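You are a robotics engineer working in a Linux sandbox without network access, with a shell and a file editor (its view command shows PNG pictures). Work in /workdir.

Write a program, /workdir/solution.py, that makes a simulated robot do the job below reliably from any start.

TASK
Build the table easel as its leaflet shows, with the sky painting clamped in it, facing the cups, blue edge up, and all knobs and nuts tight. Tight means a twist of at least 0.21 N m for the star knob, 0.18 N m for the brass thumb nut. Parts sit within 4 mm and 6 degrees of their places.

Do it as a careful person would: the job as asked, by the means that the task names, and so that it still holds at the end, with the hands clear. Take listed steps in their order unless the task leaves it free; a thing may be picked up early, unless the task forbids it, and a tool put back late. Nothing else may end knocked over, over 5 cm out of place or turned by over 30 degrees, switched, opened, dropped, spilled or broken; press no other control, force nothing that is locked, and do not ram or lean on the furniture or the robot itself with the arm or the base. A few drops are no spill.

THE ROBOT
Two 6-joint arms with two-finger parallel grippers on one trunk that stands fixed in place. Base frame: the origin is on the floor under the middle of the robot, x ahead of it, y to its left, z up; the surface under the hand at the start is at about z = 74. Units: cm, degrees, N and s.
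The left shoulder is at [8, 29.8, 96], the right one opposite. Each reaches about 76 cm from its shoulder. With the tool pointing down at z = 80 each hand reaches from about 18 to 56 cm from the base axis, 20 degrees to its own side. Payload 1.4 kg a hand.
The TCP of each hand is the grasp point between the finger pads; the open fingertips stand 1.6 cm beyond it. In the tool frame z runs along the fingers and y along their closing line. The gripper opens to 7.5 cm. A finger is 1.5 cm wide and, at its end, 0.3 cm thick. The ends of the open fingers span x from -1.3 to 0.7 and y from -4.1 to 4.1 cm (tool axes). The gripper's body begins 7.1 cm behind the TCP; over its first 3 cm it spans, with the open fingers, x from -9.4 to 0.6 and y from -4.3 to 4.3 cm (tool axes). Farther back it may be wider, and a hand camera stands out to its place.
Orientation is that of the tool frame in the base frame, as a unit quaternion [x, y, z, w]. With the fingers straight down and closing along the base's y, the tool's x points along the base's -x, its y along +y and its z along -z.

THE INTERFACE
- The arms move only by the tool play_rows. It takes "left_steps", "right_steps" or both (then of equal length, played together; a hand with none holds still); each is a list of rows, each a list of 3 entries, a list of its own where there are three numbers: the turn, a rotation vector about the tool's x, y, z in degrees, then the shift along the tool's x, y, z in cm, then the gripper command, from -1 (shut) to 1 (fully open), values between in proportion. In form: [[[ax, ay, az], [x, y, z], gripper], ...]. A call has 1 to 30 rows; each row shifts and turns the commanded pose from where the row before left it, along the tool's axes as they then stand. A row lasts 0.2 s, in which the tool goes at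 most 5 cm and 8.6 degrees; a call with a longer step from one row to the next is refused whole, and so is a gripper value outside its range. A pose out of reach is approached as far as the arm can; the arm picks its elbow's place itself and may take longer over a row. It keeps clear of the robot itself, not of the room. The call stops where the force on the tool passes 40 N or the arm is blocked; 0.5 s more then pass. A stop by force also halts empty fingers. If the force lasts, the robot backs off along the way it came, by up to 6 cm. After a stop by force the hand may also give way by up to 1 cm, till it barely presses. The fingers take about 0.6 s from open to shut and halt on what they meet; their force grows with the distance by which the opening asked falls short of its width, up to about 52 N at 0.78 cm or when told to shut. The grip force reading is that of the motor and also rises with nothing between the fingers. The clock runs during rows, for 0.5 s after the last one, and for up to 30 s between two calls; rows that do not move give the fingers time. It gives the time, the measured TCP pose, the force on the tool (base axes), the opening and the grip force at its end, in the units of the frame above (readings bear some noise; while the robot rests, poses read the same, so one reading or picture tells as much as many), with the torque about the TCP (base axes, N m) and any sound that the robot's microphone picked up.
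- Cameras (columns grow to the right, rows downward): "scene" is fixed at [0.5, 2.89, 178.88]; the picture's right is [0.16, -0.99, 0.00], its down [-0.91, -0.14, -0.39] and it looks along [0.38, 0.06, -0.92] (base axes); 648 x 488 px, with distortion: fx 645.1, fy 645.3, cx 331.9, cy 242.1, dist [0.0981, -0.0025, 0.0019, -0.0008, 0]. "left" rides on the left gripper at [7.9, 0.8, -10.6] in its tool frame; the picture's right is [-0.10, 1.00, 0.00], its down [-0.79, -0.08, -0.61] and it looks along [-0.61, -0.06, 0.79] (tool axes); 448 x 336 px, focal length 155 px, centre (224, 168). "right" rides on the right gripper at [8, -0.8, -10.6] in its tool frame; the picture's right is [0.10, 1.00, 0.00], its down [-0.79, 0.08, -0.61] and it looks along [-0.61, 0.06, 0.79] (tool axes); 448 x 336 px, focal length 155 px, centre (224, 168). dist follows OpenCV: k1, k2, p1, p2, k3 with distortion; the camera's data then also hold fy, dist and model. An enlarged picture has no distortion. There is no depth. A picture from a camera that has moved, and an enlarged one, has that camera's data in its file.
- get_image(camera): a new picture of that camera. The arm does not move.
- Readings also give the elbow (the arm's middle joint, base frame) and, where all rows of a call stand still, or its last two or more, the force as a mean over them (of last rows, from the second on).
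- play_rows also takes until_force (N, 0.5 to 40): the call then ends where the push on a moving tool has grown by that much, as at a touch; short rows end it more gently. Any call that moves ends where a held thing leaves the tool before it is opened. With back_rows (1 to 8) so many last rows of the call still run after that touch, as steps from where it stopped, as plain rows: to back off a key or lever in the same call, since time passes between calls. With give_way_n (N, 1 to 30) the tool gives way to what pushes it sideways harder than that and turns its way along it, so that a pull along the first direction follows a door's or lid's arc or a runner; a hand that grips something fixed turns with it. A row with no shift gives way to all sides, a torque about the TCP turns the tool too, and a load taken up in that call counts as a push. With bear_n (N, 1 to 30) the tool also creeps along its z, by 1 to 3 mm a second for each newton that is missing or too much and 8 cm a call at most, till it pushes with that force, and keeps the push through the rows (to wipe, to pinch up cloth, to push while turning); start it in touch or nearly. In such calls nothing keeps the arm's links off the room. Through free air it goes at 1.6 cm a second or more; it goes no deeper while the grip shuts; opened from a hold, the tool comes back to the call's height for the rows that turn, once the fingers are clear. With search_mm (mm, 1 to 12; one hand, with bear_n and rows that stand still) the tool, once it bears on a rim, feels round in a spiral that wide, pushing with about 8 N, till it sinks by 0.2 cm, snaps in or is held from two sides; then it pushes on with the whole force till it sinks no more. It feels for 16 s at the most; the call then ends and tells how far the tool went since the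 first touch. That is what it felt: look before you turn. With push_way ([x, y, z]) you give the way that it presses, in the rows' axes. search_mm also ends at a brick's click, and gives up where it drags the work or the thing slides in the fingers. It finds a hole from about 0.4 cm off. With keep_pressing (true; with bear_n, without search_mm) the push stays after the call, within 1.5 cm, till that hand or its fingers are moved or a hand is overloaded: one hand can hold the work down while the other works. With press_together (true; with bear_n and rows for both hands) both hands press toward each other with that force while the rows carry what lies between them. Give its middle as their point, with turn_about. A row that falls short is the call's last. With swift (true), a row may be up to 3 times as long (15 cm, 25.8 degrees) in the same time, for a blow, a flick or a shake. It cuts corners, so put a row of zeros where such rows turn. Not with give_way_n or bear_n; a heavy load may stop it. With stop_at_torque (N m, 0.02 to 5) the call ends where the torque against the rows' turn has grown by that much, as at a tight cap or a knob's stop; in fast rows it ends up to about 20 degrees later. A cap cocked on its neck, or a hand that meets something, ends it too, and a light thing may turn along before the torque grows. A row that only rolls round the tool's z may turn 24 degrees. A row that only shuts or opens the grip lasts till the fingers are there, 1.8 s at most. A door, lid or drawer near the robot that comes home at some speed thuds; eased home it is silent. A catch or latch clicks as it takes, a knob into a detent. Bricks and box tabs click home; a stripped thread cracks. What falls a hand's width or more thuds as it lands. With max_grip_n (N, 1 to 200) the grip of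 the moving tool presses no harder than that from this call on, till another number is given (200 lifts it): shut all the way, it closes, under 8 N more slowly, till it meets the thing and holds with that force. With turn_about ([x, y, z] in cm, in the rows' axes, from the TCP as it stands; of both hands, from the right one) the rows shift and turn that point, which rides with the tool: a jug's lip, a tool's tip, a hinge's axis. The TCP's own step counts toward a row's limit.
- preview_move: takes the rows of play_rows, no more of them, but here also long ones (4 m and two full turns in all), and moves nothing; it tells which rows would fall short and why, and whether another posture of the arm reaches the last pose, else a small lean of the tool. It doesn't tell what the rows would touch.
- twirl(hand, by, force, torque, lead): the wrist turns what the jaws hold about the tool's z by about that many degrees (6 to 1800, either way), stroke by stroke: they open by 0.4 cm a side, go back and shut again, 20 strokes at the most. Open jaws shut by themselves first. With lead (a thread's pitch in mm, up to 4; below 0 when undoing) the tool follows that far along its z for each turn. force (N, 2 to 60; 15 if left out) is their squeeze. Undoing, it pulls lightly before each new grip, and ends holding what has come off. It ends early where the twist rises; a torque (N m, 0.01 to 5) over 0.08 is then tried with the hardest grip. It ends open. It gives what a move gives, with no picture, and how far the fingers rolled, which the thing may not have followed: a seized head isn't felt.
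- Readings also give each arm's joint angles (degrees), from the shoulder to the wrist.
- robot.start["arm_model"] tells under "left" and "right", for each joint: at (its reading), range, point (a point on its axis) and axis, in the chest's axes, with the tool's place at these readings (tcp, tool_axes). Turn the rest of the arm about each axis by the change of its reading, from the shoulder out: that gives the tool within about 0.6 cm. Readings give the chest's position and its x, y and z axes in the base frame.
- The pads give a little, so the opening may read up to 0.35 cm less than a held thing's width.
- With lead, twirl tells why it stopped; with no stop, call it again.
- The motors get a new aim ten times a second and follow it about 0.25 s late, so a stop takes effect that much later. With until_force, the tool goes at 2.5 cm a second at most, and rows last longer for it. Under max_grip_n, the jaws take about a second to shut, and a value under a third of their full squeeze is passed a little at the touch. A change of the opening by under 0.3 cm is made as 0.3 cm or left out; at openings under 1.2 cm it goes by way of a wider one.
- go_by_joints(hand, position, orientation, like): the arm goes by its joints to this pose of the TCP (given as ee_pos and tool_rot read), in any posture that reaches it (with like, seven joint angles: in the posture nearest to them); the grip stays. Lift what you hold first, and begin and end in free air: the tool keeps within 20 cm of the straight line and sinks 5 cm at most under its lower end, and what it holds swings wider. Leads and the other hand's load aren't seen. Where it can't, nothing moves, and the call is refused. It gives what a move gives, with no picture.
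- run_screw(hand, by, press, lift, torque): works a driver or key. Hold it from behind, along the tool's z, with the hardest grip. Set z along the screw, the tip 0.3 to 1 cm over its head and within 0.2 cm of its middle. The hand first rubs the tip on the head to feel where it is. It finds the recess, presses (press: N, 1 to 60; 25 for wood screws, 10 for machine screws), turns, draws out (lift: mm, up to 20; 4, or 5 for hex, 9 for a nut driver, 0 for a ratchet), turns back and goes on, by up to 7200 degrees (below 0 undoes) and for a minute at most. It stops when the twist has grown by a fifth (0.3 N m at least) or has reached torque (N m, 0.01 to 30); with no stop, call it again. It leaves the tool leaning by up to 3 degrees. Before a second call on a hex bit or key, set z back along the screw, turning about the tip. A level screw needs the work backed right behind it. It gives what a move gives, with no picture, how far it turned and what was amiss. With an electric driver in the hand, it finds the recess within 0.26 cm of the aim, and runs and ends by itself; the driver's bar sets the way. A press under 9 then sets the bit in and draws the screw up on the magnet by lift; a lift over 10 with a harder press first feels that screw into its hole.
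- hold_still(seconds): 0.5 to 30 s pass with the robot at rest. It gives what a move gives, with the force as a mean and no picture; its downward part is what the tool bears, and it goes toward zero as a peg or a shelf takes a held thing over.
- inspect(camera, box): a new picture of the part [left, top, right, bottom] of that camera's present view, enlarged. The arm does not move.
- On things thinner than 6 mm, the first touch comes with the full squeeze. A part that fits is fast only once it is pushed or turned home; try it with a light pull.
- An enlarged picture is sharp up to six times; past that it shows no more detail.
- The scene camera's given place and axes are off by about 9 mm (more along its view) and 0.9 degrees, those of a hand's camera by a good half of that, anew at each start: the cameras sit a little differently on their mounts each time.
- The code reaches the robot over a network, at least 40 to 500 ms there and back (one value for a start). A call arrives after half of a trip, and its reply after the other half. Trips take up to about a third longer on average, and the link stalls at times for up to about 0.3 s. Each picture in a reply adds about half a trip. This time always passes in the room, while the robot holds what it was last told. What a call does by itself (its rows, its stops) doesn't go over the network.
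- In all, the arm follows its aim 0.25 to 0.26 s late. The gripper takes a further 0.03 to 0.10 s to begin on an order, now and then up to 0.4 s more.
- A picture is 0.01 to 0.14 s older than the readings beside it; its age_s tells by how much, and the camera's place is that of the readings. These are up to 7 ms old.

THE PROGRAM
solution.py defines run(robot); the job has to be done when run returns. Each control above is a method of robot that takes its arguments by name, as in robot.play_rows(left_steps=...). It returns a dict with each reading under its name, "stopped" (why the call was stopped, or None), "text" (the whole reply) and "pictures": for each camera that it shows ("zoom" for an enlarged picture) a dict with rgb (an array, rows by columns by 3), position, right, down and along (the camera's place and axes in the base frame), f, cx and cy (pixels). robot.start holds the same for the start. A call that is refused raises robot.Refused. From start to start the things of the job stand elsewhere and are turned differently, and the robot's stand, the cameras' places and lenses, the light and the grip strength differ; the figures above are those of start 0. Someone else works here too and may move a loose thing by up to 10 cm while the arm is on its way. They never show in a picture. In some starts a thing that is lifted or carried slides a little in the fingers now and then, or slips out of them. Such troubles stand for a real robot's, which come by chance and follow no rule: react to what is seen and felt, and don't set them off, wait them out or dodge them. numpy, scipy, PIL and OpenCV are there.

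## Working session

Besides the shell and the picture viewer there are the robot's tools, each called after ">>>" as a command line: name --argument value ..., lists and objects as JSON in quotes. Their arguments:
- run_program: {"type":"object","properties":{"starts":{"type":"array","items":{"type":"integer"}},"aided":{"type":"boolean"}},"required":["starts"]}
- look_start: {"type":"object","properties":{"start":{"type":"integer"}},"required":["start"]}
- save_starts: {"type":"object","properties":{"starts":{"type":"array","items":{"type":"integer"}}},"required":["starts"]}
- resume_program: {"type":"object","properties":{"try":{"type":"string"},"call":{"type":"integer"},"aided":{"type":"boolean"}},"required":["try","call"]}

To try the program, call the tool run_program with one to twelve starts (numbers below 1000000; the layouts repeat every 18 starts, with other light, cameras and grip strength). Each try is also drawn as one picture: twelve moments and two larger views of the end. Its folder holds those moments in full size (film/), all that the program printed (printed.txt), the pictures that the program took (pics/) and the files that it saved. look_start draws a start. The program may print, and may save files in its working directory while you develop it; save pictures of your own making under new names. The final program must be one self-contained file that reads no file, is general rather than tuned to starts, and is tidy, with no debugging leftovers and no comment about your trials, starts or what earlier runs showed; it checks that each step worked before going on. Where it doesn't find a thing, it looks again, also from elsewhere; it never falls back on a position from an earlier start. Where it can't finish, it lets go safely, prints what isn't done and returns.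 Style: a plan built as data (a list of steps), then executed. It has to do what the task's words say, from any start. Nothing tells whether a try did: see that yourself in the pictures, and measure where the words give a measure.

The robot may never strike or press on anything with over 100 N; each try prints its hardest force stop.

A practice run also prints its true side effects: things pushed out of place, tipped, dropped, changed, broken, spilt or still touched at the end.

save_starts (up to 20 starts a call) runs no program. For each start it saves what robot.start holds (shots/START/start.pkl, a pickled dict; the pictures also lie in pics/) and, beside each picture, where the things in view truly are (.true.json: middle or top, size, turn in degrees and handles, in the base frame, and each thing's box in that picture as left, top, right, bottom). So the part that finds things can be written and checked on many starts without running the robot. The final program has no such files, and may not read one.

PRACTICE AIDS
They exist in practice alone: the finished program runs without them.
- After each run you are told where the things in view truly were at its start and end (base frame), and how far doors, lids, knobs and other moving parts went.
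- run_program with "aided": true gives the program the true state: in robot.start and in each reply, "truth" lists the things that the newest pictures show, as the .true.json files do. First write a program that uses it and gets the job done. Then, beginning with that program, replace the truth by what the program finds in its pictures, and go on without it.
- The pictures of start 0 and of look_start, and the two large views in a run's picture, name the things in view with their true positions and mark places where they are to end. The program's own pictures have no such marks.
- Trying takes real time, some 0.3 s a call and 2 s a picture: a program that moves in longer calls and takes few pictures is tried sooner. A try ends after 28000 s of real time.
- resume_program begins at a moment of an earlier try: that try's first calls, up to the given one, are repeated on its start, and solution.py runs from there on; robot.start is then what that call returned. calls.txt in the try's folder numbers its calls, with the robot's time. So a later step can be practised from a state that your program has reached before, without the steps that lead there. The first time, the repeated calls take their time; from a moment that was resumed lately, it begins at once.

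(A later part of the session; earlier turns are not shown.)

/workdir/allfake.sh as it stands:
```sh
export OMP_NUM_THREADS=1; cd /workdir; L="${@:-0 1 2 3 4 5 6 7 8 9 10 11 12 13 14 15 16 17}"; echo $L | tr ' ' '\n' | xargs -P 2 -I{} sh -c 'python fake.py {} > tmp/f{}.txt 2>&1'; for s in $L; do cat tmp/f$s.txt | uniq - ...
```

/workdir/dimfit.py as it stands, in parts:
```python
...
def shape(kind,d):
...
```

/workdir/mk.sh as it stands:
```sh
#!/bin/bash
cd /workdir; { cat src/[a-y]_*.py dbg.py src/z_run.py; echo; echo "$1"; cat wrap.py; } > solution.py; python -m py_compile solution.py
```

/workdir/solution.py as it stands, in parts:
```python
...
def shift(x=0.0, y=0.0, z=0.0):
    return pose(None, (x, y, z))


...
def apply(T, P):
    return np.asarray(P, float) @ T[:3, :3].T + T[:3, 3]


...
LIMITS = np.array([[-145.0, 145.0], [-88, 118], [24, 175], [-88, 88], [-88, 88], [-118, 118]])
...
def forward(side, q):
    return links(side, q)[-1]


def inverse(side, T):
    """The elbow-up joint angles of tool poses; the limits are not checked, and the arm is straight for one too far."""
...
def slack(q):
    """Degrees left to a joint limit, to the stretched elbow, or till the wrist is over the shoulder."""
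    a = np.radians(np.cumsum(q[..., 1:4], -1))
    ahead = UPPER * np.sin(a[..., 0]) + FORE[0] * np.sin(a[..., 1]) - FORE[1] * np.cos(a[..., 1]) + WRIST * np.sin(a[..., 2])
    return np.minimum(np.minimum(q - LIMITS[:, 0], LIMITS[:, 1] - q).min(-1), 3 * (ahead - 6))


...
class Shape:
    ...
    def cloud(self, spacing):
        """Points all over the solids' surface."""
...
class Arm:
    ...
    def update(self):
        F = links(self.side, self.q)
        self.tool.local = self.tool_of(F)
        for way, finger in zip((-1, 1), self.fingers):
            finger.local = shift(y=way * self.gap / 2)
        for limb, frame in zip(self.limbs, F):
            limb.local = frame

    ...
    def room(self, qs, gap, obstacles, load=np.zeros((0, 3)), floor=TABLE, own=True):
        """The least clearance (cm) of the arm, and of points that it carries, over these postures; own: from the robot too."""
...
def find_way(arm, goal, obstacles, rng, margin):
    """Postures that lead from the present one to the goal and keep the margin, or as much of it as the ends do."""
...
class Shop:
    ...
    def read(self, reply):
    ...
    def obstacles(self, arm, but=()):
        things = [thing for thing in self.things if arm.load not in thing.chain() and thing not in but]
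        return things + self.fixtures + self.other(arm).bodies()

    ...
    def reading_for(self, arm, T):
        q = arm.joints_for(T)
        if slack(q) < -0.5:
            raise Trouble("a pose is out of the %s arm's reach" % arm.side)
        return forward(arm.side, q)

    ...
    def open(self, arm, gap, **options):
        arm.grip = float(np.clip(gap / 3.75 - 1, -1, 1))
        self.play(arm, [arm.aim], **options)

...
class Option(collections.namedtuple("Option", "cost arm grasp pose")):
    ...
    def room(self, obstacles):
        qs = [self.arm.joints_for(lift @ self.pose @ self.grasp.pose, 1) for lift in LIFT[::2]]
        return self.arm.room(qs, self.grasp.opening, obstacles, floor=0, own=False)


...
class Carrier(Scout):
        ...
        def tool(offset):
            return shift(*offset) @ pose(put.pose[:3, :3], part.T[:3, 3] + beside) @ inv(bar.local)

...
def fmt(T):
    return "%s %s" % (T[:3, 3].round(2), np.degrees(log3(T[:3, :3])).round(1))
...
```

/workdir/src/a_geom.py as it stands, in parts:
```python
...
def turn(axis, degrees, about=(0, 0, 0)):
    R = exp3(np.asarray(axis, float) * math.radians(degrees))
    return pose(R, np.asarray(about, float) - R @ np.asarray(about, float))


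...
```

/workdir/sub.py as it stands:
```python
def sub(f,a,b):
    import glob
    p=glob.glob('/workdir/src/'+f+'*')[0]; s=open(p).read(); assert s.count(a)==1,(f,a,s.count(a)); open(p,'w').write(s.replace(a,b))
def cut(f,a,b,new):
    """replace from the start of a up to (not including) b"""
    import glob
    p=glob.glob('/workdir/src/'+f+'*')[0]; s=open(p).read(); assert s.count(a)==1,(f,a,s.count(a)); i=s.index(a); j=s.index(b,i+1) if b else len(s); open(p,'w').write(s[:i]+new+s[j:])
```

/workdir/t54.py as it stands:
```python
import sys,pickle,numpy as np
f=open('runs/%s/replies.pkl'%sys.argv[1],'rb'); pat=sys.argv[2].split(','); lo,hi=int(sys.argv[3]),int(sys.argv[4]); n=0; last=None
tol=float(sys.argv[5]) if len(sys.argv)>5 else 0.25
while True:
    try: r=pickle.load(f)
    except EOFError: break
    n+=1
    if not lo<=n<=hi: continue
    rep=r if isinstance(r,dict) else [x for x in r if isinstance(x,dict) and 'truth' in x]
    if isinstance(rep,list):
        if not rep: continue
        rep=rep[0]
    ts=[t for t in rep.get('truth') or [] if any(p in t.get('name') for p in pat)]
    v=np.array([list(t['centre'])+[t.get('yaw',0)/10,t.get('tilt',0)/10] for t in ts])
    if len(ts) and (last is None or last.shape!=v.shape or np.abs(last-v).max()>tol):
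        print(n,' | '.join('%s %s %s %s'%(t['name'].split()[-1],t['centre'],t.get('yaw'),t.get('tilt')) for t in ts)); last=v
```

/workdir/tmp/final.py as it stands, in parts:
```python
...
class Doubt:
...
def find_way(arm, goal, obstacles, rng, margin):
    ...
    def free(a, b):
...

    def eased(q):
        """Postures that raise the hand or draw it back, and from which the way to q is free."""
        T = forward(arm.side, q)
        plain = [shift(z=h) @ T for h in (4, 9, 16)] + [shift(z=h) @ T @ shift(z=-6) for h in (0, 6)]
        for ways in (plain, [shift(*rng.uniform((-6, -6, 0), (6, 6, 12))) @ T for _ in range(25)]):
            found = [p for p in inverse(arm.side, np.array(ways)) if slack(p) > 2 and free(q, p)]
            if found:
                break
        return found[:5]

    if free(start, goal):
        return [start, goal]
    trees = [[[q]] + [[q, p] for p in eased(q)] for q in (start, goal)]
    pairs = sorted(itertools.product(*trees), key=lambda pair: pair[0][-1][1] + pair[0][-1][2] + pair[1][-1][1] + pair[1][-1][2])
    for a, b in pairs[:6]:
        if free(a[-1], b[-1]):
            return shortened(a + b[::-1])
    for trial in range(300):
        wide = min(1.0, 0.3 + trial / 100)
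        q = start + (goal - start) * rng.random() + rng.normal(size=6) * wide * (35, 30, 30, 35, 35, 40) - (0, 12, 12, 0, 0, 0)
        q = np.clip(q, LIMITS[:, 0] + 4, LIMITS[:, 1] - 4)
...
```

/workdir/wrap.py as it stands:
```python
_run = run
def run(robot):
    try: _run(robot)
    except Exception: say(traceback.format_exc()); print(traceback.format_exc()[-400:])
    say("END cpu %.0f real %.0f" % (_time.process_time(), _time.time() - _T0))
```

```bash
cd /workdir && cat > t67.py <<'E'
import pickle, builtins, os, time, numpy as np
os.makedirs('tmp/replay',exist_ok=True); code=open('solution.py').read(); os.chdir('tmp/replay')
G={'__name__':'sol'}; exec(compile(code,'solution.py','exec'),G); builtins._G=G
class U(pickle.Unpickler):
    def persistent_load(self,p): return None if p=='robot' else G['SHAPES'][p]
w,side,T=U(open('/workdir/tmp/noway.pkl','rb')).load()
globals().update({k:v for k,v in G.items() if not k.startswith('__')})
arm=w.arms[side=='right']
goal=inverse(side,w.reading_for(arm,T)); obs=w.obstacles(arm)
load=apply(arm.load.local,arm.load.shape.cloud(1.0))
print('start',arm.q.round(),fmt(arm.tool.T),'goal',goal.round(),fmt(T),'slack',slack(goal), LIMITS.T)
for nm,q in (('start',arm.q),('goal',goal)):
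    print(nm,arm.room([q],arm.gap,obs,load),[(b.kind,round(arm.room([q],arm.gap,[b],load,floor=0,own=False),2)) for b in obs if arm.room([q],arm.gap,[b],load,floor=0,own=False)<2.5],'floor',arm.room([q],arm.gap,[],load,own=False),'own',arm.room([q],arm.gap,[],load,floor=0))
Tg=forward(side,goal)
for nm,A in [('up%d'%h,shift(z=h)@Tg) for h in (1,2,4,9,16)]+[('back%d'%h,Tg@shift(z=-h)) for h in (1,2,4,6)]+[('x%d'%h,shift(x=h)@Tg) for h in (-3,-1,1,3)]+[('y%d'%h,shift(y=h)@Tg) for h in (-3,-1,1,3)]:
    q=inverse(side,A); print(nm,q.round(),round(float(slack(q)),1),round(arm.room([q],arm.gap,obs,load),2))
for seed in range(4):
    for m in (1.8,1.1):
        t=time.time(); r=find_way(arm,goal,obs,np.random.default_rng(seed),m); print(seed,m,r and len(r),round(time.time()-t,1))
E
OMP_NUM_THREADS=1 python t67.py
```

```text
start [ 30.  32. 106.  62.  -0.   0.] [27.29 42.17 82.99] [  41.5 -155.1    7.3] goal [-54.  16. 161. -34.  65.  50.] [31.63 17.73 81.53] [-19.2 108.7  13.4] slack 14.25464042362944 [[-145.  -88.   24.  -88.  -88. -118.]
 [ 145.  118.  175.   88.   88.  118.]]
start 2.981 [] floor 2.981 own 2.981
goal 0.6261792243400464 [('beam', 1.41), ('upright', 1.2), ('robot', 0.68)] floor 1.0354422618518981 own 0.6261792243400464
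up1 [-54.  12. 160. -30.  65.  50.] 14.5 -0.29
up2 [-54.   9. 160. -25.  65.  50.] 15.0 -0.7
up4 [-54.   2. 159. -17.  65.  50.] 16.3 -0.7
up9 [-54. -11. 153.   1.  65.  50.] 21.7 -0.25
up16 [-54. -21. 142.  22.  65.  50.] 23.3 1.2
back1 [-57.  14. 160. -26.  66.  55.] 15.0 0.28
back2 [-59.  12. 159. -18.  67.  61.] 16.1 -0.59
back4 [-64.  10. 156.  -0.  69.  74.] 18.7 -2.3
back6 [-70.  10. 151.  18.  70.  89.] 18.0 -3.22
x-3 [-61.  12. 160. -16.  68.  66.] 14.5 -1.37
x-1 [-56.  15. 161. -28.  66.  55.] 14.0 0.18
x1 [-52.  17. 160. -38.  63.  46.] 14.8 0.26
x3 [-48.  20. 158. -44.  61.  40.] 16.5 -0.25
y-3 [-58.  18. 153. -20.  67.  59.] 21.0 0.63
y-1 [-56.  17. 158. -29.  66.  53.] 16.9 0.63
y1 [-52.  16. 163. -38.  64.  47.] 11.7 0.63
y3 [-49.  16. 168. -48.  61.  41.] 7.0 0.63
0 1.8 None 2.2
0 1.1 None 2.5
1 1.8 None 1.9
1 1.1 None 2.2
2 1.8 4 1.3
2 1.1 5 1.2
3 1.8 None 1.9
3 1.1 None 2.2
```

```bash
cd /workdir && python - <<'E'
from sub import *
cut('f_', "    def eased(q):", "    if free(start, goal):", '''    def eased(q, again=True):
        """Free ways on from q that raise the hand or draw it back; from a tight place, after a move to the side."""
        T = forward(arm.side, q)
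        plain = [shift(z=h) @ T for h in (4, 9, 16)] + [shift(z=h) @ T @ shift(z=-6) for h in (0, 6)]
        aside = [shift(*(far * turn(Z, yaw)[:3, 0])) @ T for far in (12, 8, 4) for yaw in range(0, 360, 45)]
        slant = [shift(*rng.uniform((-6, -6, 0), (6, 6, 12))) @ T for _ in range(25)]
        for poses in (plain, aside + slant)[:1 + again]:
            found = [p for p in inverse(arm.side, np.array(poses)) if slack(p) > 2 and free(q, p)][:5]
            if found:
                break
        return [[p] for p in found] + [[p] + way for p in found if poses is not plain for way in eased(p, False)]

''')
sub('f_', "trees = [[[q]] + [[q, p] for p in eased(q)] for q in (start, goal)]", "trees = [[[q]] + [[q] + way for way in eased(q)] for q in (start, goal)]")
E
./mk.sh && sed -i 's/range(4):/range(8):/' t67.py && OMP_NUM_THREADS=1 python t67.py | tail -16
```

```text
0 1.8 None 2.1
0 1.1 5 0.6
1 1.8 None 1.8
1 1.1 5 0.6
2 1.8 4 1.2
2 1.1 5 0.6
3 1.8 None 1.8
3 1.1 5 0.4
4 1.8 None 2.1
4 1.1 7 1.3
5 1.8 4 1.7
5 1.1 6 0.8
6 1.8 None 2.1
6 1.1 6 0.7
7 1.8 None 2.2
7 1.1 5 0.6
```

```bash
cd /workdir && K='TROUBLE|BUG|LIMIT|OWN' ./allfake.sh 0 7 | cut -c1-150; ./mk.sh; cp -r src bak/src_2128
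```

```text
The easel is built.
== 0 90s sim 1532 pics 366 calls 547

The easel is built.
== 7 66s sim 1502 pics 370 calls 543
```

>>> run_program --starts '[228,231,232,233,219,222,218,223]' --aided true

```text
start 228: the program ran to its end; ended at 2592 s after 1235 calls; force stops 0; side effects: none; picture: runs/047_start228/film.png
truly, at the start (base frame, cm): easel base middle [40.6, 16.6, 77.5], turned -91.0 degrees; foot beam middle [22.0, 17.4, 75.8], turned -90.0 degrees; easel upright middle [41.8, 34.0, 74.9], turned -88.0 degrees; ledge peg middle [60.2, -1.2, 76.4], turned 69.0 degrees; dipper cup middle [25.9, -18.6, 75.7], turned 143.0 degrees; easel upright middle [35.6, 38.2, 74.9], turned -90.0 degrees; ledge peg middle [58.4, 4.7, 76.4], turned -95.0 degrees; dipper cup middle [36.3, -25.4, 75.7], turned 110.0 degrees; canvas ledge middle [35.6, 43.6, 76.0], turned 0.0 degrees; sky painting middle [49.1, -12.6, 81.3], turned -92.0 degrees; top clamp middle [39.5, -11.3, 75.1], turned 82.0 degrees; head rail middle [24.4, -5.4, 74.6], turned -92.0 degrees; star knob middle [31.4, -3.9, 74.7], turned 71.0 degrees; brass thumb nut middle [55.0, 15.6, 74.7], turned 171.0 degrees; star knob middle [29.3, 17.0, 74.7], turned 69.0 degrees; brass thumb nut middle [52.1, 2.7, 74.7], turned 126.0 degrees
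truly, at the end (base frame, cm): easel base middle [36.4, 16.0, 77.5], turned -50.0 degrees; foot beam middle [39.3, 18.5, 77.8], turned -50.0 degrees; easel upright middle [36.0, 22.2, 89.1], turned -50.0 degrees; ledge peg middle [41.9, 14.1, 81.2], turned -49.0 degrees; dipper cup middle [37.9, 8.1, 76.7], turned -101.0 degrees; easel upright middle [42.4, 14.6, 89.1], turned -50.0 degrees; ledge peg middle [35.4, 21.8, 81.2], turned 132.0 degrees; dipper cup middle [28.9, 18.8, 76.7], turned -140.0 degrees; canvas ledge middle [38.4, 17.7, 83.8], turned -50.0 degrees; sky painting middle [37.6, 17.0, 90.5], turned -50.0 degrees; top clamp middle [38.4, 17.7, 97.5], turned -50.0 degrees; head rail middle [39.1, 18.4, 100.4], turned -50.0 degrees; star knob middle [45.7, 10.8, 80.3], turned 28.0 degrees; brass thumb nut middle [42.3, 14.6, 101.7], turned 149.0 degrees; star knob middle [32.8, 26.1, 80.3], turned 112.0 degrees; brass thumb nut middle [35.9, 22.1, 101.7], turned 100.0 degrees
The easel is built.

start 231: the program ran to its end; ended at 2936 s after 1390 calls; force stops 0; side effects: none; picture: runs/047_start231/film.png
truly, at the start (base frame, cm): easel base middle [43.8, 5.0, 77.5], turned -90.0 degrees; foot beam middle [26.9, 6.6, 75.8], turned -90.0 degrees; easel upright middle [40.2, 23.3, 74.9], turned -90.0 degrees; ledge peg middle [33.0, 15.3, 76.4], turned 42.0 degrees; dipper cup middle [44.5, -30.8, 75.7], turned -178.0 degrees; easel upright middle [42.4, 29.3, 74.9], turned -92.0 degrees; ledge peg middle [53.7, 17.1, 76.4], turned -91.0 degrees; dipper cup middle [33.0, -35.1, 75.7], turned -2.0 degrees; canvas ledge middle [35.0, 36.1, 76.0], turned 5.0 degrees; sky painting middle [60.2, -9.2, 81.3], turned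 -56.0 degrees; top clamp middle [45.4, -18.3, 75.1], turned -77.0 degrees; head rail middle [29.1, -17.5, 74.6], turned -113.0 degrees; star knob middle [58.0, 4.6, 74.7], turned -154.0 degrees; brass thumb nut middle [55.9, 34.1, 74.7], turned 163.0 degrees; star knob middle [36.5, -28.6, 74.7], turned -144.0 degrees; brass thumb nut middle [63.3, 19.4, 74.7], turned -89.0 degrees
truly, at the end (base frame, cm): easel base middle [40.3, -0.3, 77.5], turned -80.0 degrees; foot beam middle [44.0, 0.4, 77.8], turned -80.0 degrees; easel upright middle [44.8, -4.5, 89.1], turned -80.0 degrees; ledge peg middle [44.1, -4.7, 81.2], turned -92.0 degrees; dipper cup middle [35.3, 6.0, 76.7], turned -169.0 degrees; dipper cup middle [37.6, -7.9, 76.7], turned 98.0 degrees; canvas ledge middle [42.9, 0.2, 83.8], turned -80.0 degrees; sky painting middle [41.9, -0.1, 90.5], turned -80.0 degrees; top clamp middle [42.9, 0.2, 97.5], turned -80.0 degrees; head rail middle [43.8, 0.3, 100.4], turned -80.0 degrees; star knob middle [45.7, -9.5, 80.3], turned 161.0 degrees; brass thumb nut middle [43.0, 5.3, 101.7], turned 107.0 degrees; brass thumb nut middle [44.7, -4.5, 101.7], turned -142.0 degrees; long stretcher bar middle [27.5, -74.0, 75.7], turned 90.0 degrees
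The easel is built.

start 232: the program ran to its end; ended at 2530 s after 1350 calls; force stops 0; side effects: none; picture: runs/047_start232/film.png
truly, at the start (base frame, cm): easel base middle [38.8, 16.4, 77.5], turned -84.0 degrees; foot beam middle [23.3, 15.3, 75.8], turned -81.0 degrees; easel upright middle [37.4, 33.3, 74.9], turned -89.0 degrees; ledge peg middle [54.8, 1.9, 76.4], turned -58.0 degrees; dipper cup middle [30.1, -13.6, 75.7], turned 87.0 degrees; easel upright middle [38.0, 38.3, 74.9], turned -88.0 degrees; ledge peg middle [57.1, 8.2, 76.4], turned -124.0 degrees; dipper cup middle [32.7, -24.5, 75.7], turned 99.0 degrees; canvas ledge middle [39.3, 46.0, 76.0], turned 11.0 degrees; sky painting middle [49.9, -13.1, 81.3], turned -83.0 degrees; top clamp middle [39.4, -6.6, 75.1], turned -97.0 degrees; head rail middle [22.8, -7.7, 74.6], turned -82.0 degrees; star knob middle [51.8, 7.8, 74.7], turned 69.0 degrees; brass thumb nut middle [46.6, -0.4, 74.7], turned 74.0 degrees; star knob middle [31.2, -6.4, 74.7], turned -37.0 degrees; brass thumb nut middle [65.4, 1.5, 74.7], turned 169.0 degrees
truly, at the end (base frame, cm): easel base middle [40.4, 15.7, 77.5], turned -50.0 degrees; foot beam middle [43.3, 18.1, 77.8], turned -50.0 degrees; easel upright middle [40.1, 21.9, 89.1], turned -50.0 degrees; ledge peg middle [45.9, 13.7, 81.2], turned 130.0 degrees; dipper cup middle [32.9, 18.5, 76.7], turned 176.0 degrees; easel upright middle [46.5, 14.2, 89.1], turned -51.0 degrees; ledge peg middle [39.5, 21.4, 81.2], turned 143.0 degrees; dipper cup middle [41.8, 7.8, 76.7], turned -162.0 degrees; canvas ledge middle [42.5, 17.3, 83.8], turned -50.0 degrees; sky painting middle [41.7, 16.7, 90.5], turned -51.0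 degrees; top clamp middle [42.4, 17.3, 97.5], turned -50.0 degrees; head rail middle [43.2, 17.9, 100.4], turned -51.0 degrees; star knob middle [49.7, 10.4, 80.3], turned 122.0 degrees; brass thumb nut middle [40.0, 21.8, 101.7], turned 64.0 degrees; star knob middle [36.9, 25.8, 80.3], turned 19.0 degrees; brass thumb nut middle [46.4, 14.1, 101.7], turned 111.0 degrees
The easel is built.

start 233: the program ran to its end; ended at 2692 s after 1328 calls; force stops 0; side effects: none; picture: runs/047_start233/film.png
truly, at the start (base frame, cm): easel base middle [45.4, 5.9, 77.5], turned -89.0 degrees; foot beam middle [26.5, 6.8, 75.8], turned -91.0 degrees; easel upright middle [38.9, 21.6, 74.9], turned -90.0 degrees; ledge peg middle [35.4, -1.1, 76.4], turned 71.0 degrees; dipper cup middle [45.0, -28.4, 75.7], turned 96.0 degrees; easel upright middle [38.6, 26.2, 74.9], turned -89.0 degrees; ledge peg middle [65.3, -4.8, 76.4], turned -135.0 degrees; dipper cup middle [38.5, -30.7, 75.7], turned -174.0 degrees; canvas ledge middle [52.4, 36.6, 76.0], turned 12.0 degrees; sky painting middle [58.9, -22.2, 81.3], turned -66.0 degrees; top clamp middle [44.4, -16.6, 75.1], turned -85.0 degrees; head rail middle [31.7, -19.7, 74.6], turned 108.0 degrees; star knob middle [56.5, -9.2, 74.7], turned 16.0 degrees; brass thumb nut middle [59.6, 5.0, 74.7], turned 132.0 degrees; star knob middle [34.2, 16.4, 74.7], turned 154.0 degrees; brass thumb nut middle [61.3, 27.7, 74.7], turned -163.0 degrees
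truly, at the end (base frame, cm): easel base middle [38.5, 13.9, 77.5], turned -60.0 degrees; foot beam middle [41.7, 15.8, 77.8], turned -60.0 degrees; easel upright middle [44.1, 11.5, 89.1], turned -60.0 degrees; dipper cup middle [31.6, 18.0, 76.7], turned 141.0 degrees; dipper cup middle [38.6, 5.9, 76.7], turned -102.0 degrees; canvas ledge middle [40.7, 15.2, 83.8], turned -60.0 degrees; sky painting middle [39.9, 14.6, 90.5], turned -60.0 degrees; top clamp middle [40.7, 15.3, 97.5], turned -60.0 degrees; head rail middle [41.6, 15.7, 100.4], turned 121.0 degrees; brass thumb nut middle [44.0, 11.4, 101.7], turned 126.0 degrees; star knob middle [36.7, 24.4, 80.3], turned -112.0 degrees; brass thumb nut middle [39.1, 20.1, 101.7], turned 162.0 degrees; long stretcher bar middle [27.5, -74.0, 75.7], turned 90.0 degrees
The easel is built.

start 219: the program ran to its end; ended at 2882 s after 1373 calls; force stops 0; side effects: none; picture: runs/047_start219/film.png
truly, at the start (base frame, cm): easel base middle [43.7, 15.0, 77.5], turned -90.0 degrees; foot beam middle [29.6, 14.6, 75.8], turned 91.0 degrees; easel upright middle [36.9, 31.7, 74.9], turned -95.0 degrees; ledge peg middle [58.3, 33.9, 76.4], turned 149.0 degrees; dipper cup middle [36.8, -21.5, 75.7], turned -90.0 degrees; easel upright middle [39.2, 37.0, 74.9], turned -88.0 degrees; ledge peg middle [59.3, 9.6, 76.4], turned 129.0 degrees; dipper cup middle [43.2, -25.8, 75.7], turned 169.0 degrees; canvas ledge middle [47.9, 44.6, 76.0], turned -5.0 degrees; sky painting middle [54.5, -11.1, 81.3], turned -95.0 degrees; top clamp middle [45.6, -8.3, 75.1], turned -93.0 degrees; head rail middle [27.2, -7.5, 74.6], turned -101.0 degrees; star knob middle [38.3, -12.4, 74.7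], turned 127.0 degrees; brass thumb nut middle [34.6, -1.3, 74.7], turned 0.0 degrees; star knob middle [72.3, -5.6, 74.7], turned 130.0 degrees; brass thumb nut middle [72.3, 2.1, 74.7], turned -176.0 degrees
truly, at the end (base frame, cm): easel base middle [38.3, 13.8, 77.5], turned -49.0 degrees; foot beam middle [41.1, 16.3, 77.8], turned 131.0 degrees; easel upright middle [44.3, 12.5, 89.1], turned -49.0 degrees; ledge peg middle [37.3, 19.5, 81.2], turned -53.0 degrees; dipper cup middle [39.9, 6.0, 76.7], turned 11.0 degrees; easel upright middle [37.8, 20.0, 89.1], turned -49.0 degrees; ledge peg middle [43.8, 12.0, 81.2], turned -48.0 degrees; dipper cup middle [30.7, 16.6, 76.7], turned -106.0 degrees; canvas ledge middle [40.3, 15.5, 83.8], turned -49.0 degrees; sky painting middle [39.5, 14.8, 90.5], turned -49.0 degrees; top clamp middle [40.2, 15.5, 97.5], turned -49.0 degrees; head rail middle [41.0, 16.2, 100.4], turned -49.0 degrees; star knob middle [34.6, 23.9, 80.3], turned -159.0 degrees; brass thumb nut middle [37.7, 19.9, 101.7], turned 7.0 degrees; star knob middle [47.6, 8.7, 80.3], turned 126.0 degrees; brass thumb nut middle [44.2, 12.4, 101.7], turned 97.0 degrees
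The easel is built.

start 222: the program ran to its end; ended at 2123 s after 1028 calls; force stops 0; side effects: none; picture: runs/047_start222/film.png
truly, at the start (base frame, cm): easel base middle [39.9, 11.4, 77.5], turned -89.0 degrees; foot beam middle [22.5, 9.7, 75.8], turned -88.0 degrees; easel upright middle [37.3, 28.6, 74.9], turned -91.0 degrees; ledge peg middle [25.4, 24.9, 76.4], turned -160.0 degrees; dipper cup middle [29.7, -8.5, 75.7], turned 128.0 degrees; easel upright middle [36.6, 34.1, 74.9], turned -90.0 degrees; ledge peg middle [62.0, 13.6, 76.4], turned -77.0 degrees; dipper cup middle [39.2, -26.2, 75.7], turned 37.0 degrees; canvas ledge middle [42.9, 40.8, 76.0], turned -175.0 degrees; sky painting middle [46.4, -17.2, 81.3], turned -87.0 degrees; top clamp middle [59.1, -4.1, 75.1], turned -88.0 degrees; head rail middle [23.2, -12.5, 74.6], turned -95.0 degrees; star knob middle [51.5, 3.2, 74.7], turned 88.0 degrees; brass thumb nut middle [57.4, 14.2, 74.7], turned -124.0 degrees; star knob middle [28.6, 1.7, 74.7], turned -105.0 degrees; brass thumb nut middle [36.6, -16.6, 74.7], turned 77.0 degrees
truly, at the end (base frame, cm): easel base middle [36.1, 11.8, 77.5], turned -51.0 degrees; foot beam middle [39.1, 14.1, 77.8], turned -50.0 degrees; easel upright middle [35.9, 17.9, 89.1], turned -50.0 degrees; ledge peg middle [41.7, 9.7, 81.2], turned 127.0 degrees; dipper cup middle [29.7, -8.5, 75.7], turned 128.0 degrees; easel upright middle [42.2, 10.2, 89.1], turned -50.0 degrees; ledge peg middle [63.9, 11.3, 74.7], turned -158.0 degrees; dipper cup middle [39.2, -26.2, 75.7], turned 37.0 degrees; canvas ledge middle [54.5, 38.9, 76.0], turned -60.0 degrees; sky painting middle [46.4, -17.2, 81.3], turned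 -87.0 degrees; top clamp middle [57.1, -24.1, 75.1], turned -120.0 degrees; head rail middle [17.9, -22.3, 74.6], turned -99.0 degrees; star knob middle [45.4, 6.4, 80.3], turned 96.0 degrees; brass thumb nut middle [45.4, 17.8, 74.7], turned 180.0 degrees; star knob middle [32.7, 21.9, 80.3], turned -63.0 degrees; brass thumb nut middle [36.6, -16.6, 74.7], turned 77.0 degrees
Stopped, because no hand can bring the peg to its seat. Not done: mount left peg; mount ledge; mount painting; mount top clamp; mount head rail; mount left nut; tighten left nut; mount right nut; tighten right nut; mount left cup; mount right cup.

start 218: the program ran to its end; ended at 999 s after 429 calls; force stops 0; side effects: none; picture: runs/047_start218/film.png
truly, at the start (base frame, cm): easel base middle [44.5, 22.2, 77.5], turned -91.0 degrees; foot beam middle [26.3, 21.4, 75.8], turned -94.0 degrees; easel upright middle [40.3, 38.5, 74.9], turned -94.0 degrees; ledge peg middle [57.5, 7.1, 76.4], turned 39.0 degrees; dipper cup middle [25.8, -13.2, 75.7], turned 82.0 degrees; easel upright middle [41.9, 44.4, 74.9], turned -90.0 degrees; ledge peg middle [51.3, 2.8, 76.4], turned -161.0 degrees; dipper cup middle [35.4, -10.2, 75.7], turned -131.0 degrees; canvas ledge middle [37.3, 52.0, 76.0], turned -9.0 degrees; sky painting middle [53.1, -9.9, 81.3], turned -89.0 degrees; top clamp middle [43.2, -2.8, 75.1], turned -89.0 degrees; head rail middle [27.4, 0.0, 74.6], turned -103.0 degrees; star knob middle [33.9, -0.5, 74.7], turned -124.0 degrees; brass thumb nut middle [33.7, 9.2, 74.7], turned 99.0 degrees; star knob middle [64.1, 9.0, 74.7], turned -125.0 degrees; brass thumb nut middle [55.6, 17.4, 74.7], turned -173.0 degrees
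truly, at the end (base frame, cm): easel base middle [44.9, 22.7, 77.5], turned -94.0 degrees; foot beam middle [48.7, 22.3, 77.8], turned -94.0 degrees; easel upright middle [40.3, 38.5, 74.9], turned -94.0 degrees; ledge peg middle [35.9, 2.9, 76.4], turned 24.0 degrees; dipper cup middle [25.8, -13.2, 75.7], turned 82.0 degrees; easel upright middle [41.9, 44.4, 74.9], turned -90.0 degrees; ledge peg middle [51.3, 2.8, 76.4], turned -161.0 degrees; dipper cup middle [35.4, -10.2, 75.7], turned -131.0 degrees; canvas ledge middle [37.3, 52.0, 76.0], turned -9.0 degrees; sky painting middle [53.1, -9.9, 81.3], turned -89.0 degrees; top clamp middle [43.2, -2.8, 75.1], turned -89.0 degrees; head rail middle [27.8, -0.2, 74.6], turned -103.0 degrees; star knob middle [49.4, 32.3, 80.3], turned 108.0 degrees; brass thumb nut middle [33.7, 9.2, 74.7], turned 99.0 degrees; star knob middle [64.6, -3.2, 74.7], turned -130.0 degrees; brass thumb nut middle [55.6, 17.4, 74.7], turned -173.0 degrees
Stopped, because no hand can bring the knob to its seat. Not done: mount right knob; tighten right knob; mount right upright; mount left upright; mount right peg; mount left peg; mount ledge; mount painting; mount top clamp; mount head rail; mount left nut; tighten left nut; mount right nut; tighten right nut; mount left cup; mount right cup.

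start 223: the program ran to its end; ended at 275 s after 97 calls; force stops 0; side effects: none; picture: runs/047_start223/film.png
truly, at the start (base frame, cm): easel base middle [30.4, 21.2, 77.5], turned -87.0 degrees; foot beam middle [17.4, 21.0, 75.8], turned -91.0 degrees; easel upright middle [32.1, 37.8, 74.9], turned -86.0 degrees; ledge peg middle [47.6, 7.1, 76.4], turned 139.0 degrees; dipper cup middle [20.0, -16.2, 75.7], turned -152.0 degrees; easel upright middle [30.3, 42.9, 74.9], turned -89.0 degrees; ledge peg middle [50.9, 11.1, 76.4], turned 45.0 degrees; dipper cup middle [32.9, -20.3, 75.7], turned -25.0 degrees; canvas ledge middle [27.9, 51.8, 76.0], turned 18.0 degrees; sky painting middle [43.8, -5.5, 81.3], turned -91.0 degrees; top clamp middle [33.9, -2.5, 75.1], turned -86.0 degrees; head rail middle [17.8, -3.4, 74.6], turned -98.0 degrees; star knob middle [24.1, -0.8, 74.7], turned 79.0 degrees; brass thumb nut middle [50.6, 37.7, 74.7], turned 54.0 degrees; star knob middle [25.4, -9.0, 74.7], turned -179.0 degrees; peg block middle [46.5, 28.5, 74.9], turned -90.0 degrees
truly, at the end (base frame, cm): easel base middle [30.4, 21.2, 77.5], turned -87.0 degrees; easel upright middle [32.1, 37.8, 74.9], turned -86.0 degrees; ledge peg middle [47.6, 7.1, 76.4], turned 139.0 degrees; dipper cup middle [20.0, -16.2, 75.7], turned -152.0 degrees; easel upright middle [30.3, 42.9, 74.9], turned -89.0 degrees; ledge peg middle [50.9, 11.1, 76.4], turned 45.0 degrees; dipper cup middle [32.9, -20.3, 75.7], turned -25.0 degrees; canvas ledge middle [27.9, 51.8, 76.0], turned 18.0 degrees; sky painting middle [43.8, -5.5, 81.3], turned -91.0 degrees; top clamp middle [33.9, -2.5, 75.1], turned -86.0 degrees; head rail middle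 [17.8, -3.4, 74.6], turned -98.0 degrees; star knob middle [24.1, -0.8, 74.7], turned 79.0 degrees; brass thumb nut middle [50.6, 37.7, 74.7], turned 54.0 degrees; star knob middle [25.4, -9.0, 74.7], turned -179.0 degrees; brass thumb nut middle [50.8, -6.6, 74.7], turned 33.0 degrees; long stretcher bar middle [17.5, -59.0, 75.7], turned 90.0 degrees
Stopped, because no hand can bring the beam to its seat. Not done: mount foot beam; mount left knob; tighten left knob; mount right knob; tighten right knob; mount right upright; mount left upright; mount right peg; mount left peg; mount ledge; mount painting; mount top clamp; mount head rail; mount left nut; tighten left nut; mount right nut; tighten right nut; mount left cup; mount right cup.
```

```bash
cd /workdir; grep -v "study" runs/047_start223/log.txt | awk '/STEP 1 /,0' | cut -c1-200 | head -70; python t54.py 047_start223 "foot beam" 0 100 | cut -c1-200
```

```text
  80 #28 STEP 1 mount foot beam cpu 65 real 193
  80 #28 choose beam 14.2 left 9
 111 #29   play l 1  [  6.8   58.93 107.16] F [1.6, 0.7, 0.6] M [0.0, -0.01, 0.03] gap 7.5 
 116 #30   play l 23  [19.28 13.07 83.38] F [0.2, -0.8, 1.1] M [0.03, -0.01, -0.08] gap 7.5 
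 116 #30 watch 1.18 [29.61 -2.   89.64] [-82.5 107.5  38.5] [  9.21 -27.01  12.1 ]
 122 #31   play r 28  [29.3  -1.87 89.29] F [1.9, 1.6, -0.3] M [-0.09, 0.03, -0.04] gap 7.5 
 122 #34 seek beam 0.0946372239747634 0.0946372239747634
 122 #34 TROUBLE mount the beam is not where it was 
 130 #37   play l 22  [  7.84  58.51 106.98] F [0.3, 1.5, -0.1] M [0.02, -0.08, -0.09] gap 7.5 
 137 #38   play r 28  [  7.23 -60.87 107.18] F [1.0, 2.4, -2.5] M [-0.02, 0.0, -0.03] gap 7.5 
 137 #44 again beam 0.0 [17.42 21.05 74.  ] [ 0.   0.  89.1] [17.42 21.04 74.  ] [ 0.   0.  89.1]
 145 #45   play l 25  [32.74 30.33 95.37] F [-1.0, -0.4, -0.1] M [0.08, 0.01, 0.04] gap 7.5 
 145 #46 again beam 0.8 [14.95 22.83 74.  ] [ 0.   0.  87.8] [17.42 21.04 74.  ] [ 0.   0.  89.1]
 145 #46 TROUBLE mount no hand can bring the beam to its seat 
 158 #47   play l 25  [  8.02  58.81 106.71] F [0.2, -2.3, -1.8] M [0.04, 0.01, -0.04] gap 7.5 
 165 #54   play l 24  [32.98 30.65 95.15] F [0.3, -0.5, 0.9] M [0.06, 0.0, 0.04] gap 7.5 
 170 #56   play l 20  [31.63  3.86 94.66] F [-3.2, 2.6, -2.0] M [-0.02, -0.03, -0.01] gap 7.5 
 175 #58   play l 16  [38.3   2.95 95.89] F [-4.6, 3.9, -2.1] M [-0.03, 0.02, 0.03] gap 7.5 
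 182 #60   play l 30  [  9.56  59.3  107.21] F [0.4, 2.2, 0.9] M [0.04, 0.0, 0.06] gap 7.5 
 183 #61   play l 1  [  8.56  58.93 107.21] F [-0.4, 3.5, 2.2] M [0.01, 0.02, -0.05] gap 7.5 
 186 #62   play r 15  [ 31.02 -44.47  95.75] F [-1.1, -0.1, 0.7] M [0.01, -0.03, -0.03] gap 7.5 
 190 #64   play r 13  [ 32.9  -30.03  94.7 ] F [4.0, -0.8, 1.1] M [-0.03, 0.01, -0.04] gap 7.5 
 193 #66   play r 11  [ 41.79 -21.7   96.65] F [-4.0, -1.4, -1.5] M [-0.01, 0.01, 0.06] gap 7.5 
 196 #68   play r 13  [31.06 -3.1  95.04] F [1.4, 0.5, 0.0] M [-0.07, -0.02, 0.03] gap 7.5 
 201 #70   play r 16  [37.69 -2.14 95.95] F [-4.1, -4.5, -2.8] M [0.06, 0.01, 0.01] gap 7.5 
 207 #72   play r 27  [  7.28 -60.9  107.55] F [0.4, 1.1, -1.9] M [-0.03, 0.02, -0.02] gap 7.5 
 207 #72 TROUBLE mount no hand can bring the beam to its seat 
 207 #72 TROUBLE mount no hand can bring the beam to its seat 
 207 #72 TROUBLE mount no hand can bring the beam to its seat 
 232 #79   play l 25  [32.65 30.3  95.2 ] F [-1.7, 0.7, -0.9] M [0.05, 0.05, 0.04] gap 7.5 
 237 #81   play l 20  [31.33  3.85 94.9 ] F [-1.0, 0.4, 0.5] M [0.04, 0.02, -0.02] gap 7.5 
 241 #83   play l 16  [38.57  2.86 95.81] F [-6.8, 5.0, -2.7] M [-0.02, -0.02, 0.05] gap 7.5 
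 248 #85   play l 30  [ -3.92  58.93 107.36] F [-1.5, 3.1, 1.8] M [-0.03, -0.01, 0.02] gap 7.5 
 250 #86   play l 6  [  8.29  58.65 107.39] F [0.0, 3.2, 2.4] M [0.01, -0.03, -0.04] gap 7.5 
 254 #87   play r 15  [ 31.21 -44.39  96.01] F [-5.3, 1.7, -1.2] M [0.03, -0.04, -0.03] gap 7.5 
 257 #89   play r 13  [ 32.73 -29.99  94.56] F [0.4, 0.0, -0.9] M [-0.02, 0.01, -0.03] gap 7.5 
 260 #91   play r 11  [ 41.85 -21.87  96.81] F [-3.4, -1.2, -1.7] M [0.06, 0.01, 0.04] gap 7.5 
 264 #93   play r 13  [31.03 -2.81 95.07] F [3.9, 1.8, 1.3] M [-0.01, -0.02, 0.01] gap 7.5 
 268 #95   play r 16  [37.66 -2.27 95.86] F [-4.5, -3.4, -1.6] M [0.02, -0.03, -0.03] gap 7.5 
 274 #97   play r 27  [  7.04 -60.84 107.49] F [0.7, 2.0, -4.4] M [-0.08, 0.04, -0.01] gap 7.5 
 274 #97 TROUBLE mount no hand can bring the beam to its seat 
 274 #97 TROUBLE mount no hand can bring the beam to its seat 
 274 #97 TROUBLE mount no hand can bring the beam to its seat 
 274 #97 END cpu 117 real 378
1 beam [17.4, 21.0, 75.8] -91.0 0
31 beam [15.1, 22.7, 75.8] -92.0 0
```

```bash
cd /workdir && grep -v "study\|  play\|align\|turned" runs/047_start218/log.txt | awk '/STEP 4 /,0' | cut -c1-200 | head -70; python t54.py 047_start218 "star knob" 200 430 | cut -c1-200
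```

```text
 527 #223 STEP 4 mount right knob cpu 60 real 627
 527 #223 choose knob 8.8 left 3
 533 #227 seek knob 0.3595505617977528 0.4807692307692308
 542 #231 seek knob 0.24324324324324328 0.56
 556 #236 TROUBLE mount the fingers did not close on the knob 
 556 #236 choose knob 11.3 left 3
 558 #240 seek knob 0.26666666666666666 0.5196078431372549
 564 #243 seek knob 0.3114754098360656 0.3114754098360656
 564 #243 TROUBLE mount the knob is not where it was 
 581 #253 again knob 0.75 [69.56  9.96 74.  ] [0. 0. 0.] [64.15  8.37 74.  ] [0.  0.  0.4]
 591 #255 again knob 0.75 [69.56  9.96 74.  ] [ 0.  0. -0.] [64.15  8.37 74.  ] [0.  0.  0.4]
 596 #257 again knob 0.78 [69.56  9.96 74.  ] [0. 0. 0.] [64.15  8.37 74.  ] [0.  0.  0.4]
 600 #259 again knob 0.78 [69.56  9.96 74.  ] [ 0.  0. -0.] [64.15  8.37 74.  ] [0.  0.  0.4]
 604 #261 again knob 0.77 [69.56  9.96 74.  ] [0. 0. 0.] [64.15  8.37 74.  ] [0.  0.  0.4]
 609 #263 again knob 0.81 [69.56  9.96 74.  ] [ 0.  0. -0.] [64.15  8.37 74.  ] [0.  0.  0.4]
 609 #263 shift peg left 6 [36.  3. 74.] [  0.   0. -45.]
 670 #282 lifted [-0.16 -0.   -0.12] [0.  0.5 0. ]
 694 #294 sweep knob left 14 [65.3  14.28 74.3 ] [  0.   0. -15.] [-1.4 -5.2  0. ]
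 727 #307 lifted [-0.1  -0.04  0.04] [-0.  -0.1 -0.2]
 797 #341 again knob 0.93 [68.35  5.19 74.  ] [0. 0. 0.] [68.4  5.3 74. ] [ 0.  0. -0.]
 797 #341 sweep knob left 14 [64.95 10.19 74.3 ] [  0.   0. -25.] [-4.  -8.5  0. ]
 829 #354 lifted [ 0.06 -0.04  0.15] [ 0.  -0.3 -0.4]
 928 #400 again knob 0.93 [64.69 -3.2  74.  ] [ 0.  0. -0.] [64.65 -2.87 74.  ] [0. 0. 0.]
 928 #400 TROUBLE mount no hand can bring the knob to its seat 
 928 #400 TROUBLE mount no hand can bring the knob to its seat 
 928 #400 TROUBLE mount no hand can bring the knob to its seat 
 999 #429 TROUBLE mount no hand can bring the knob to its seat 
 999 #429 TROUBLE mount no hand can bring the knob to its seat 
 999 #429 TROUBLE mount no hand can bring the knob to its seat 
 999 #429 END cpu 113 real 1032
200 knob [49.2, 32.3, 80.4] 21.0 0 | knob [64.1, 9.0, 74.7] -125.0 0
201 knob [49.2, 32.3, 80.4] -9.0 0 | knob [64.1, 9.0, 74.7] -125.0 0
208 knob [49.2, 32.3, 80.4] -149.0 0 | knob [64.1, 9.0, 74.7] -125.0 0
209 knob [49.2, 32.3, 80.4] -179.0 0 | knob [64.1, 9.0, 74.7] -125.0 0
214 knob [49.3, 32.3, 80.3] 110.0 0 | knob [64.1, 9.0, 74.7] -125.0 0
226 knob [49.4, 32.3, 80.3] 108.0 0 | knob [69.4, 9.9, 74.7] -140.0 0
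320 knob [49.4, 32.3, 80.3] 108.0 0 | knob [68.2, 5.2, 74.7] -144.0 0
374 knob [49.4, 32.3, 80.3] 108.0 0 | knob [64.6, -3.2, 74.7] -130.0 0
```

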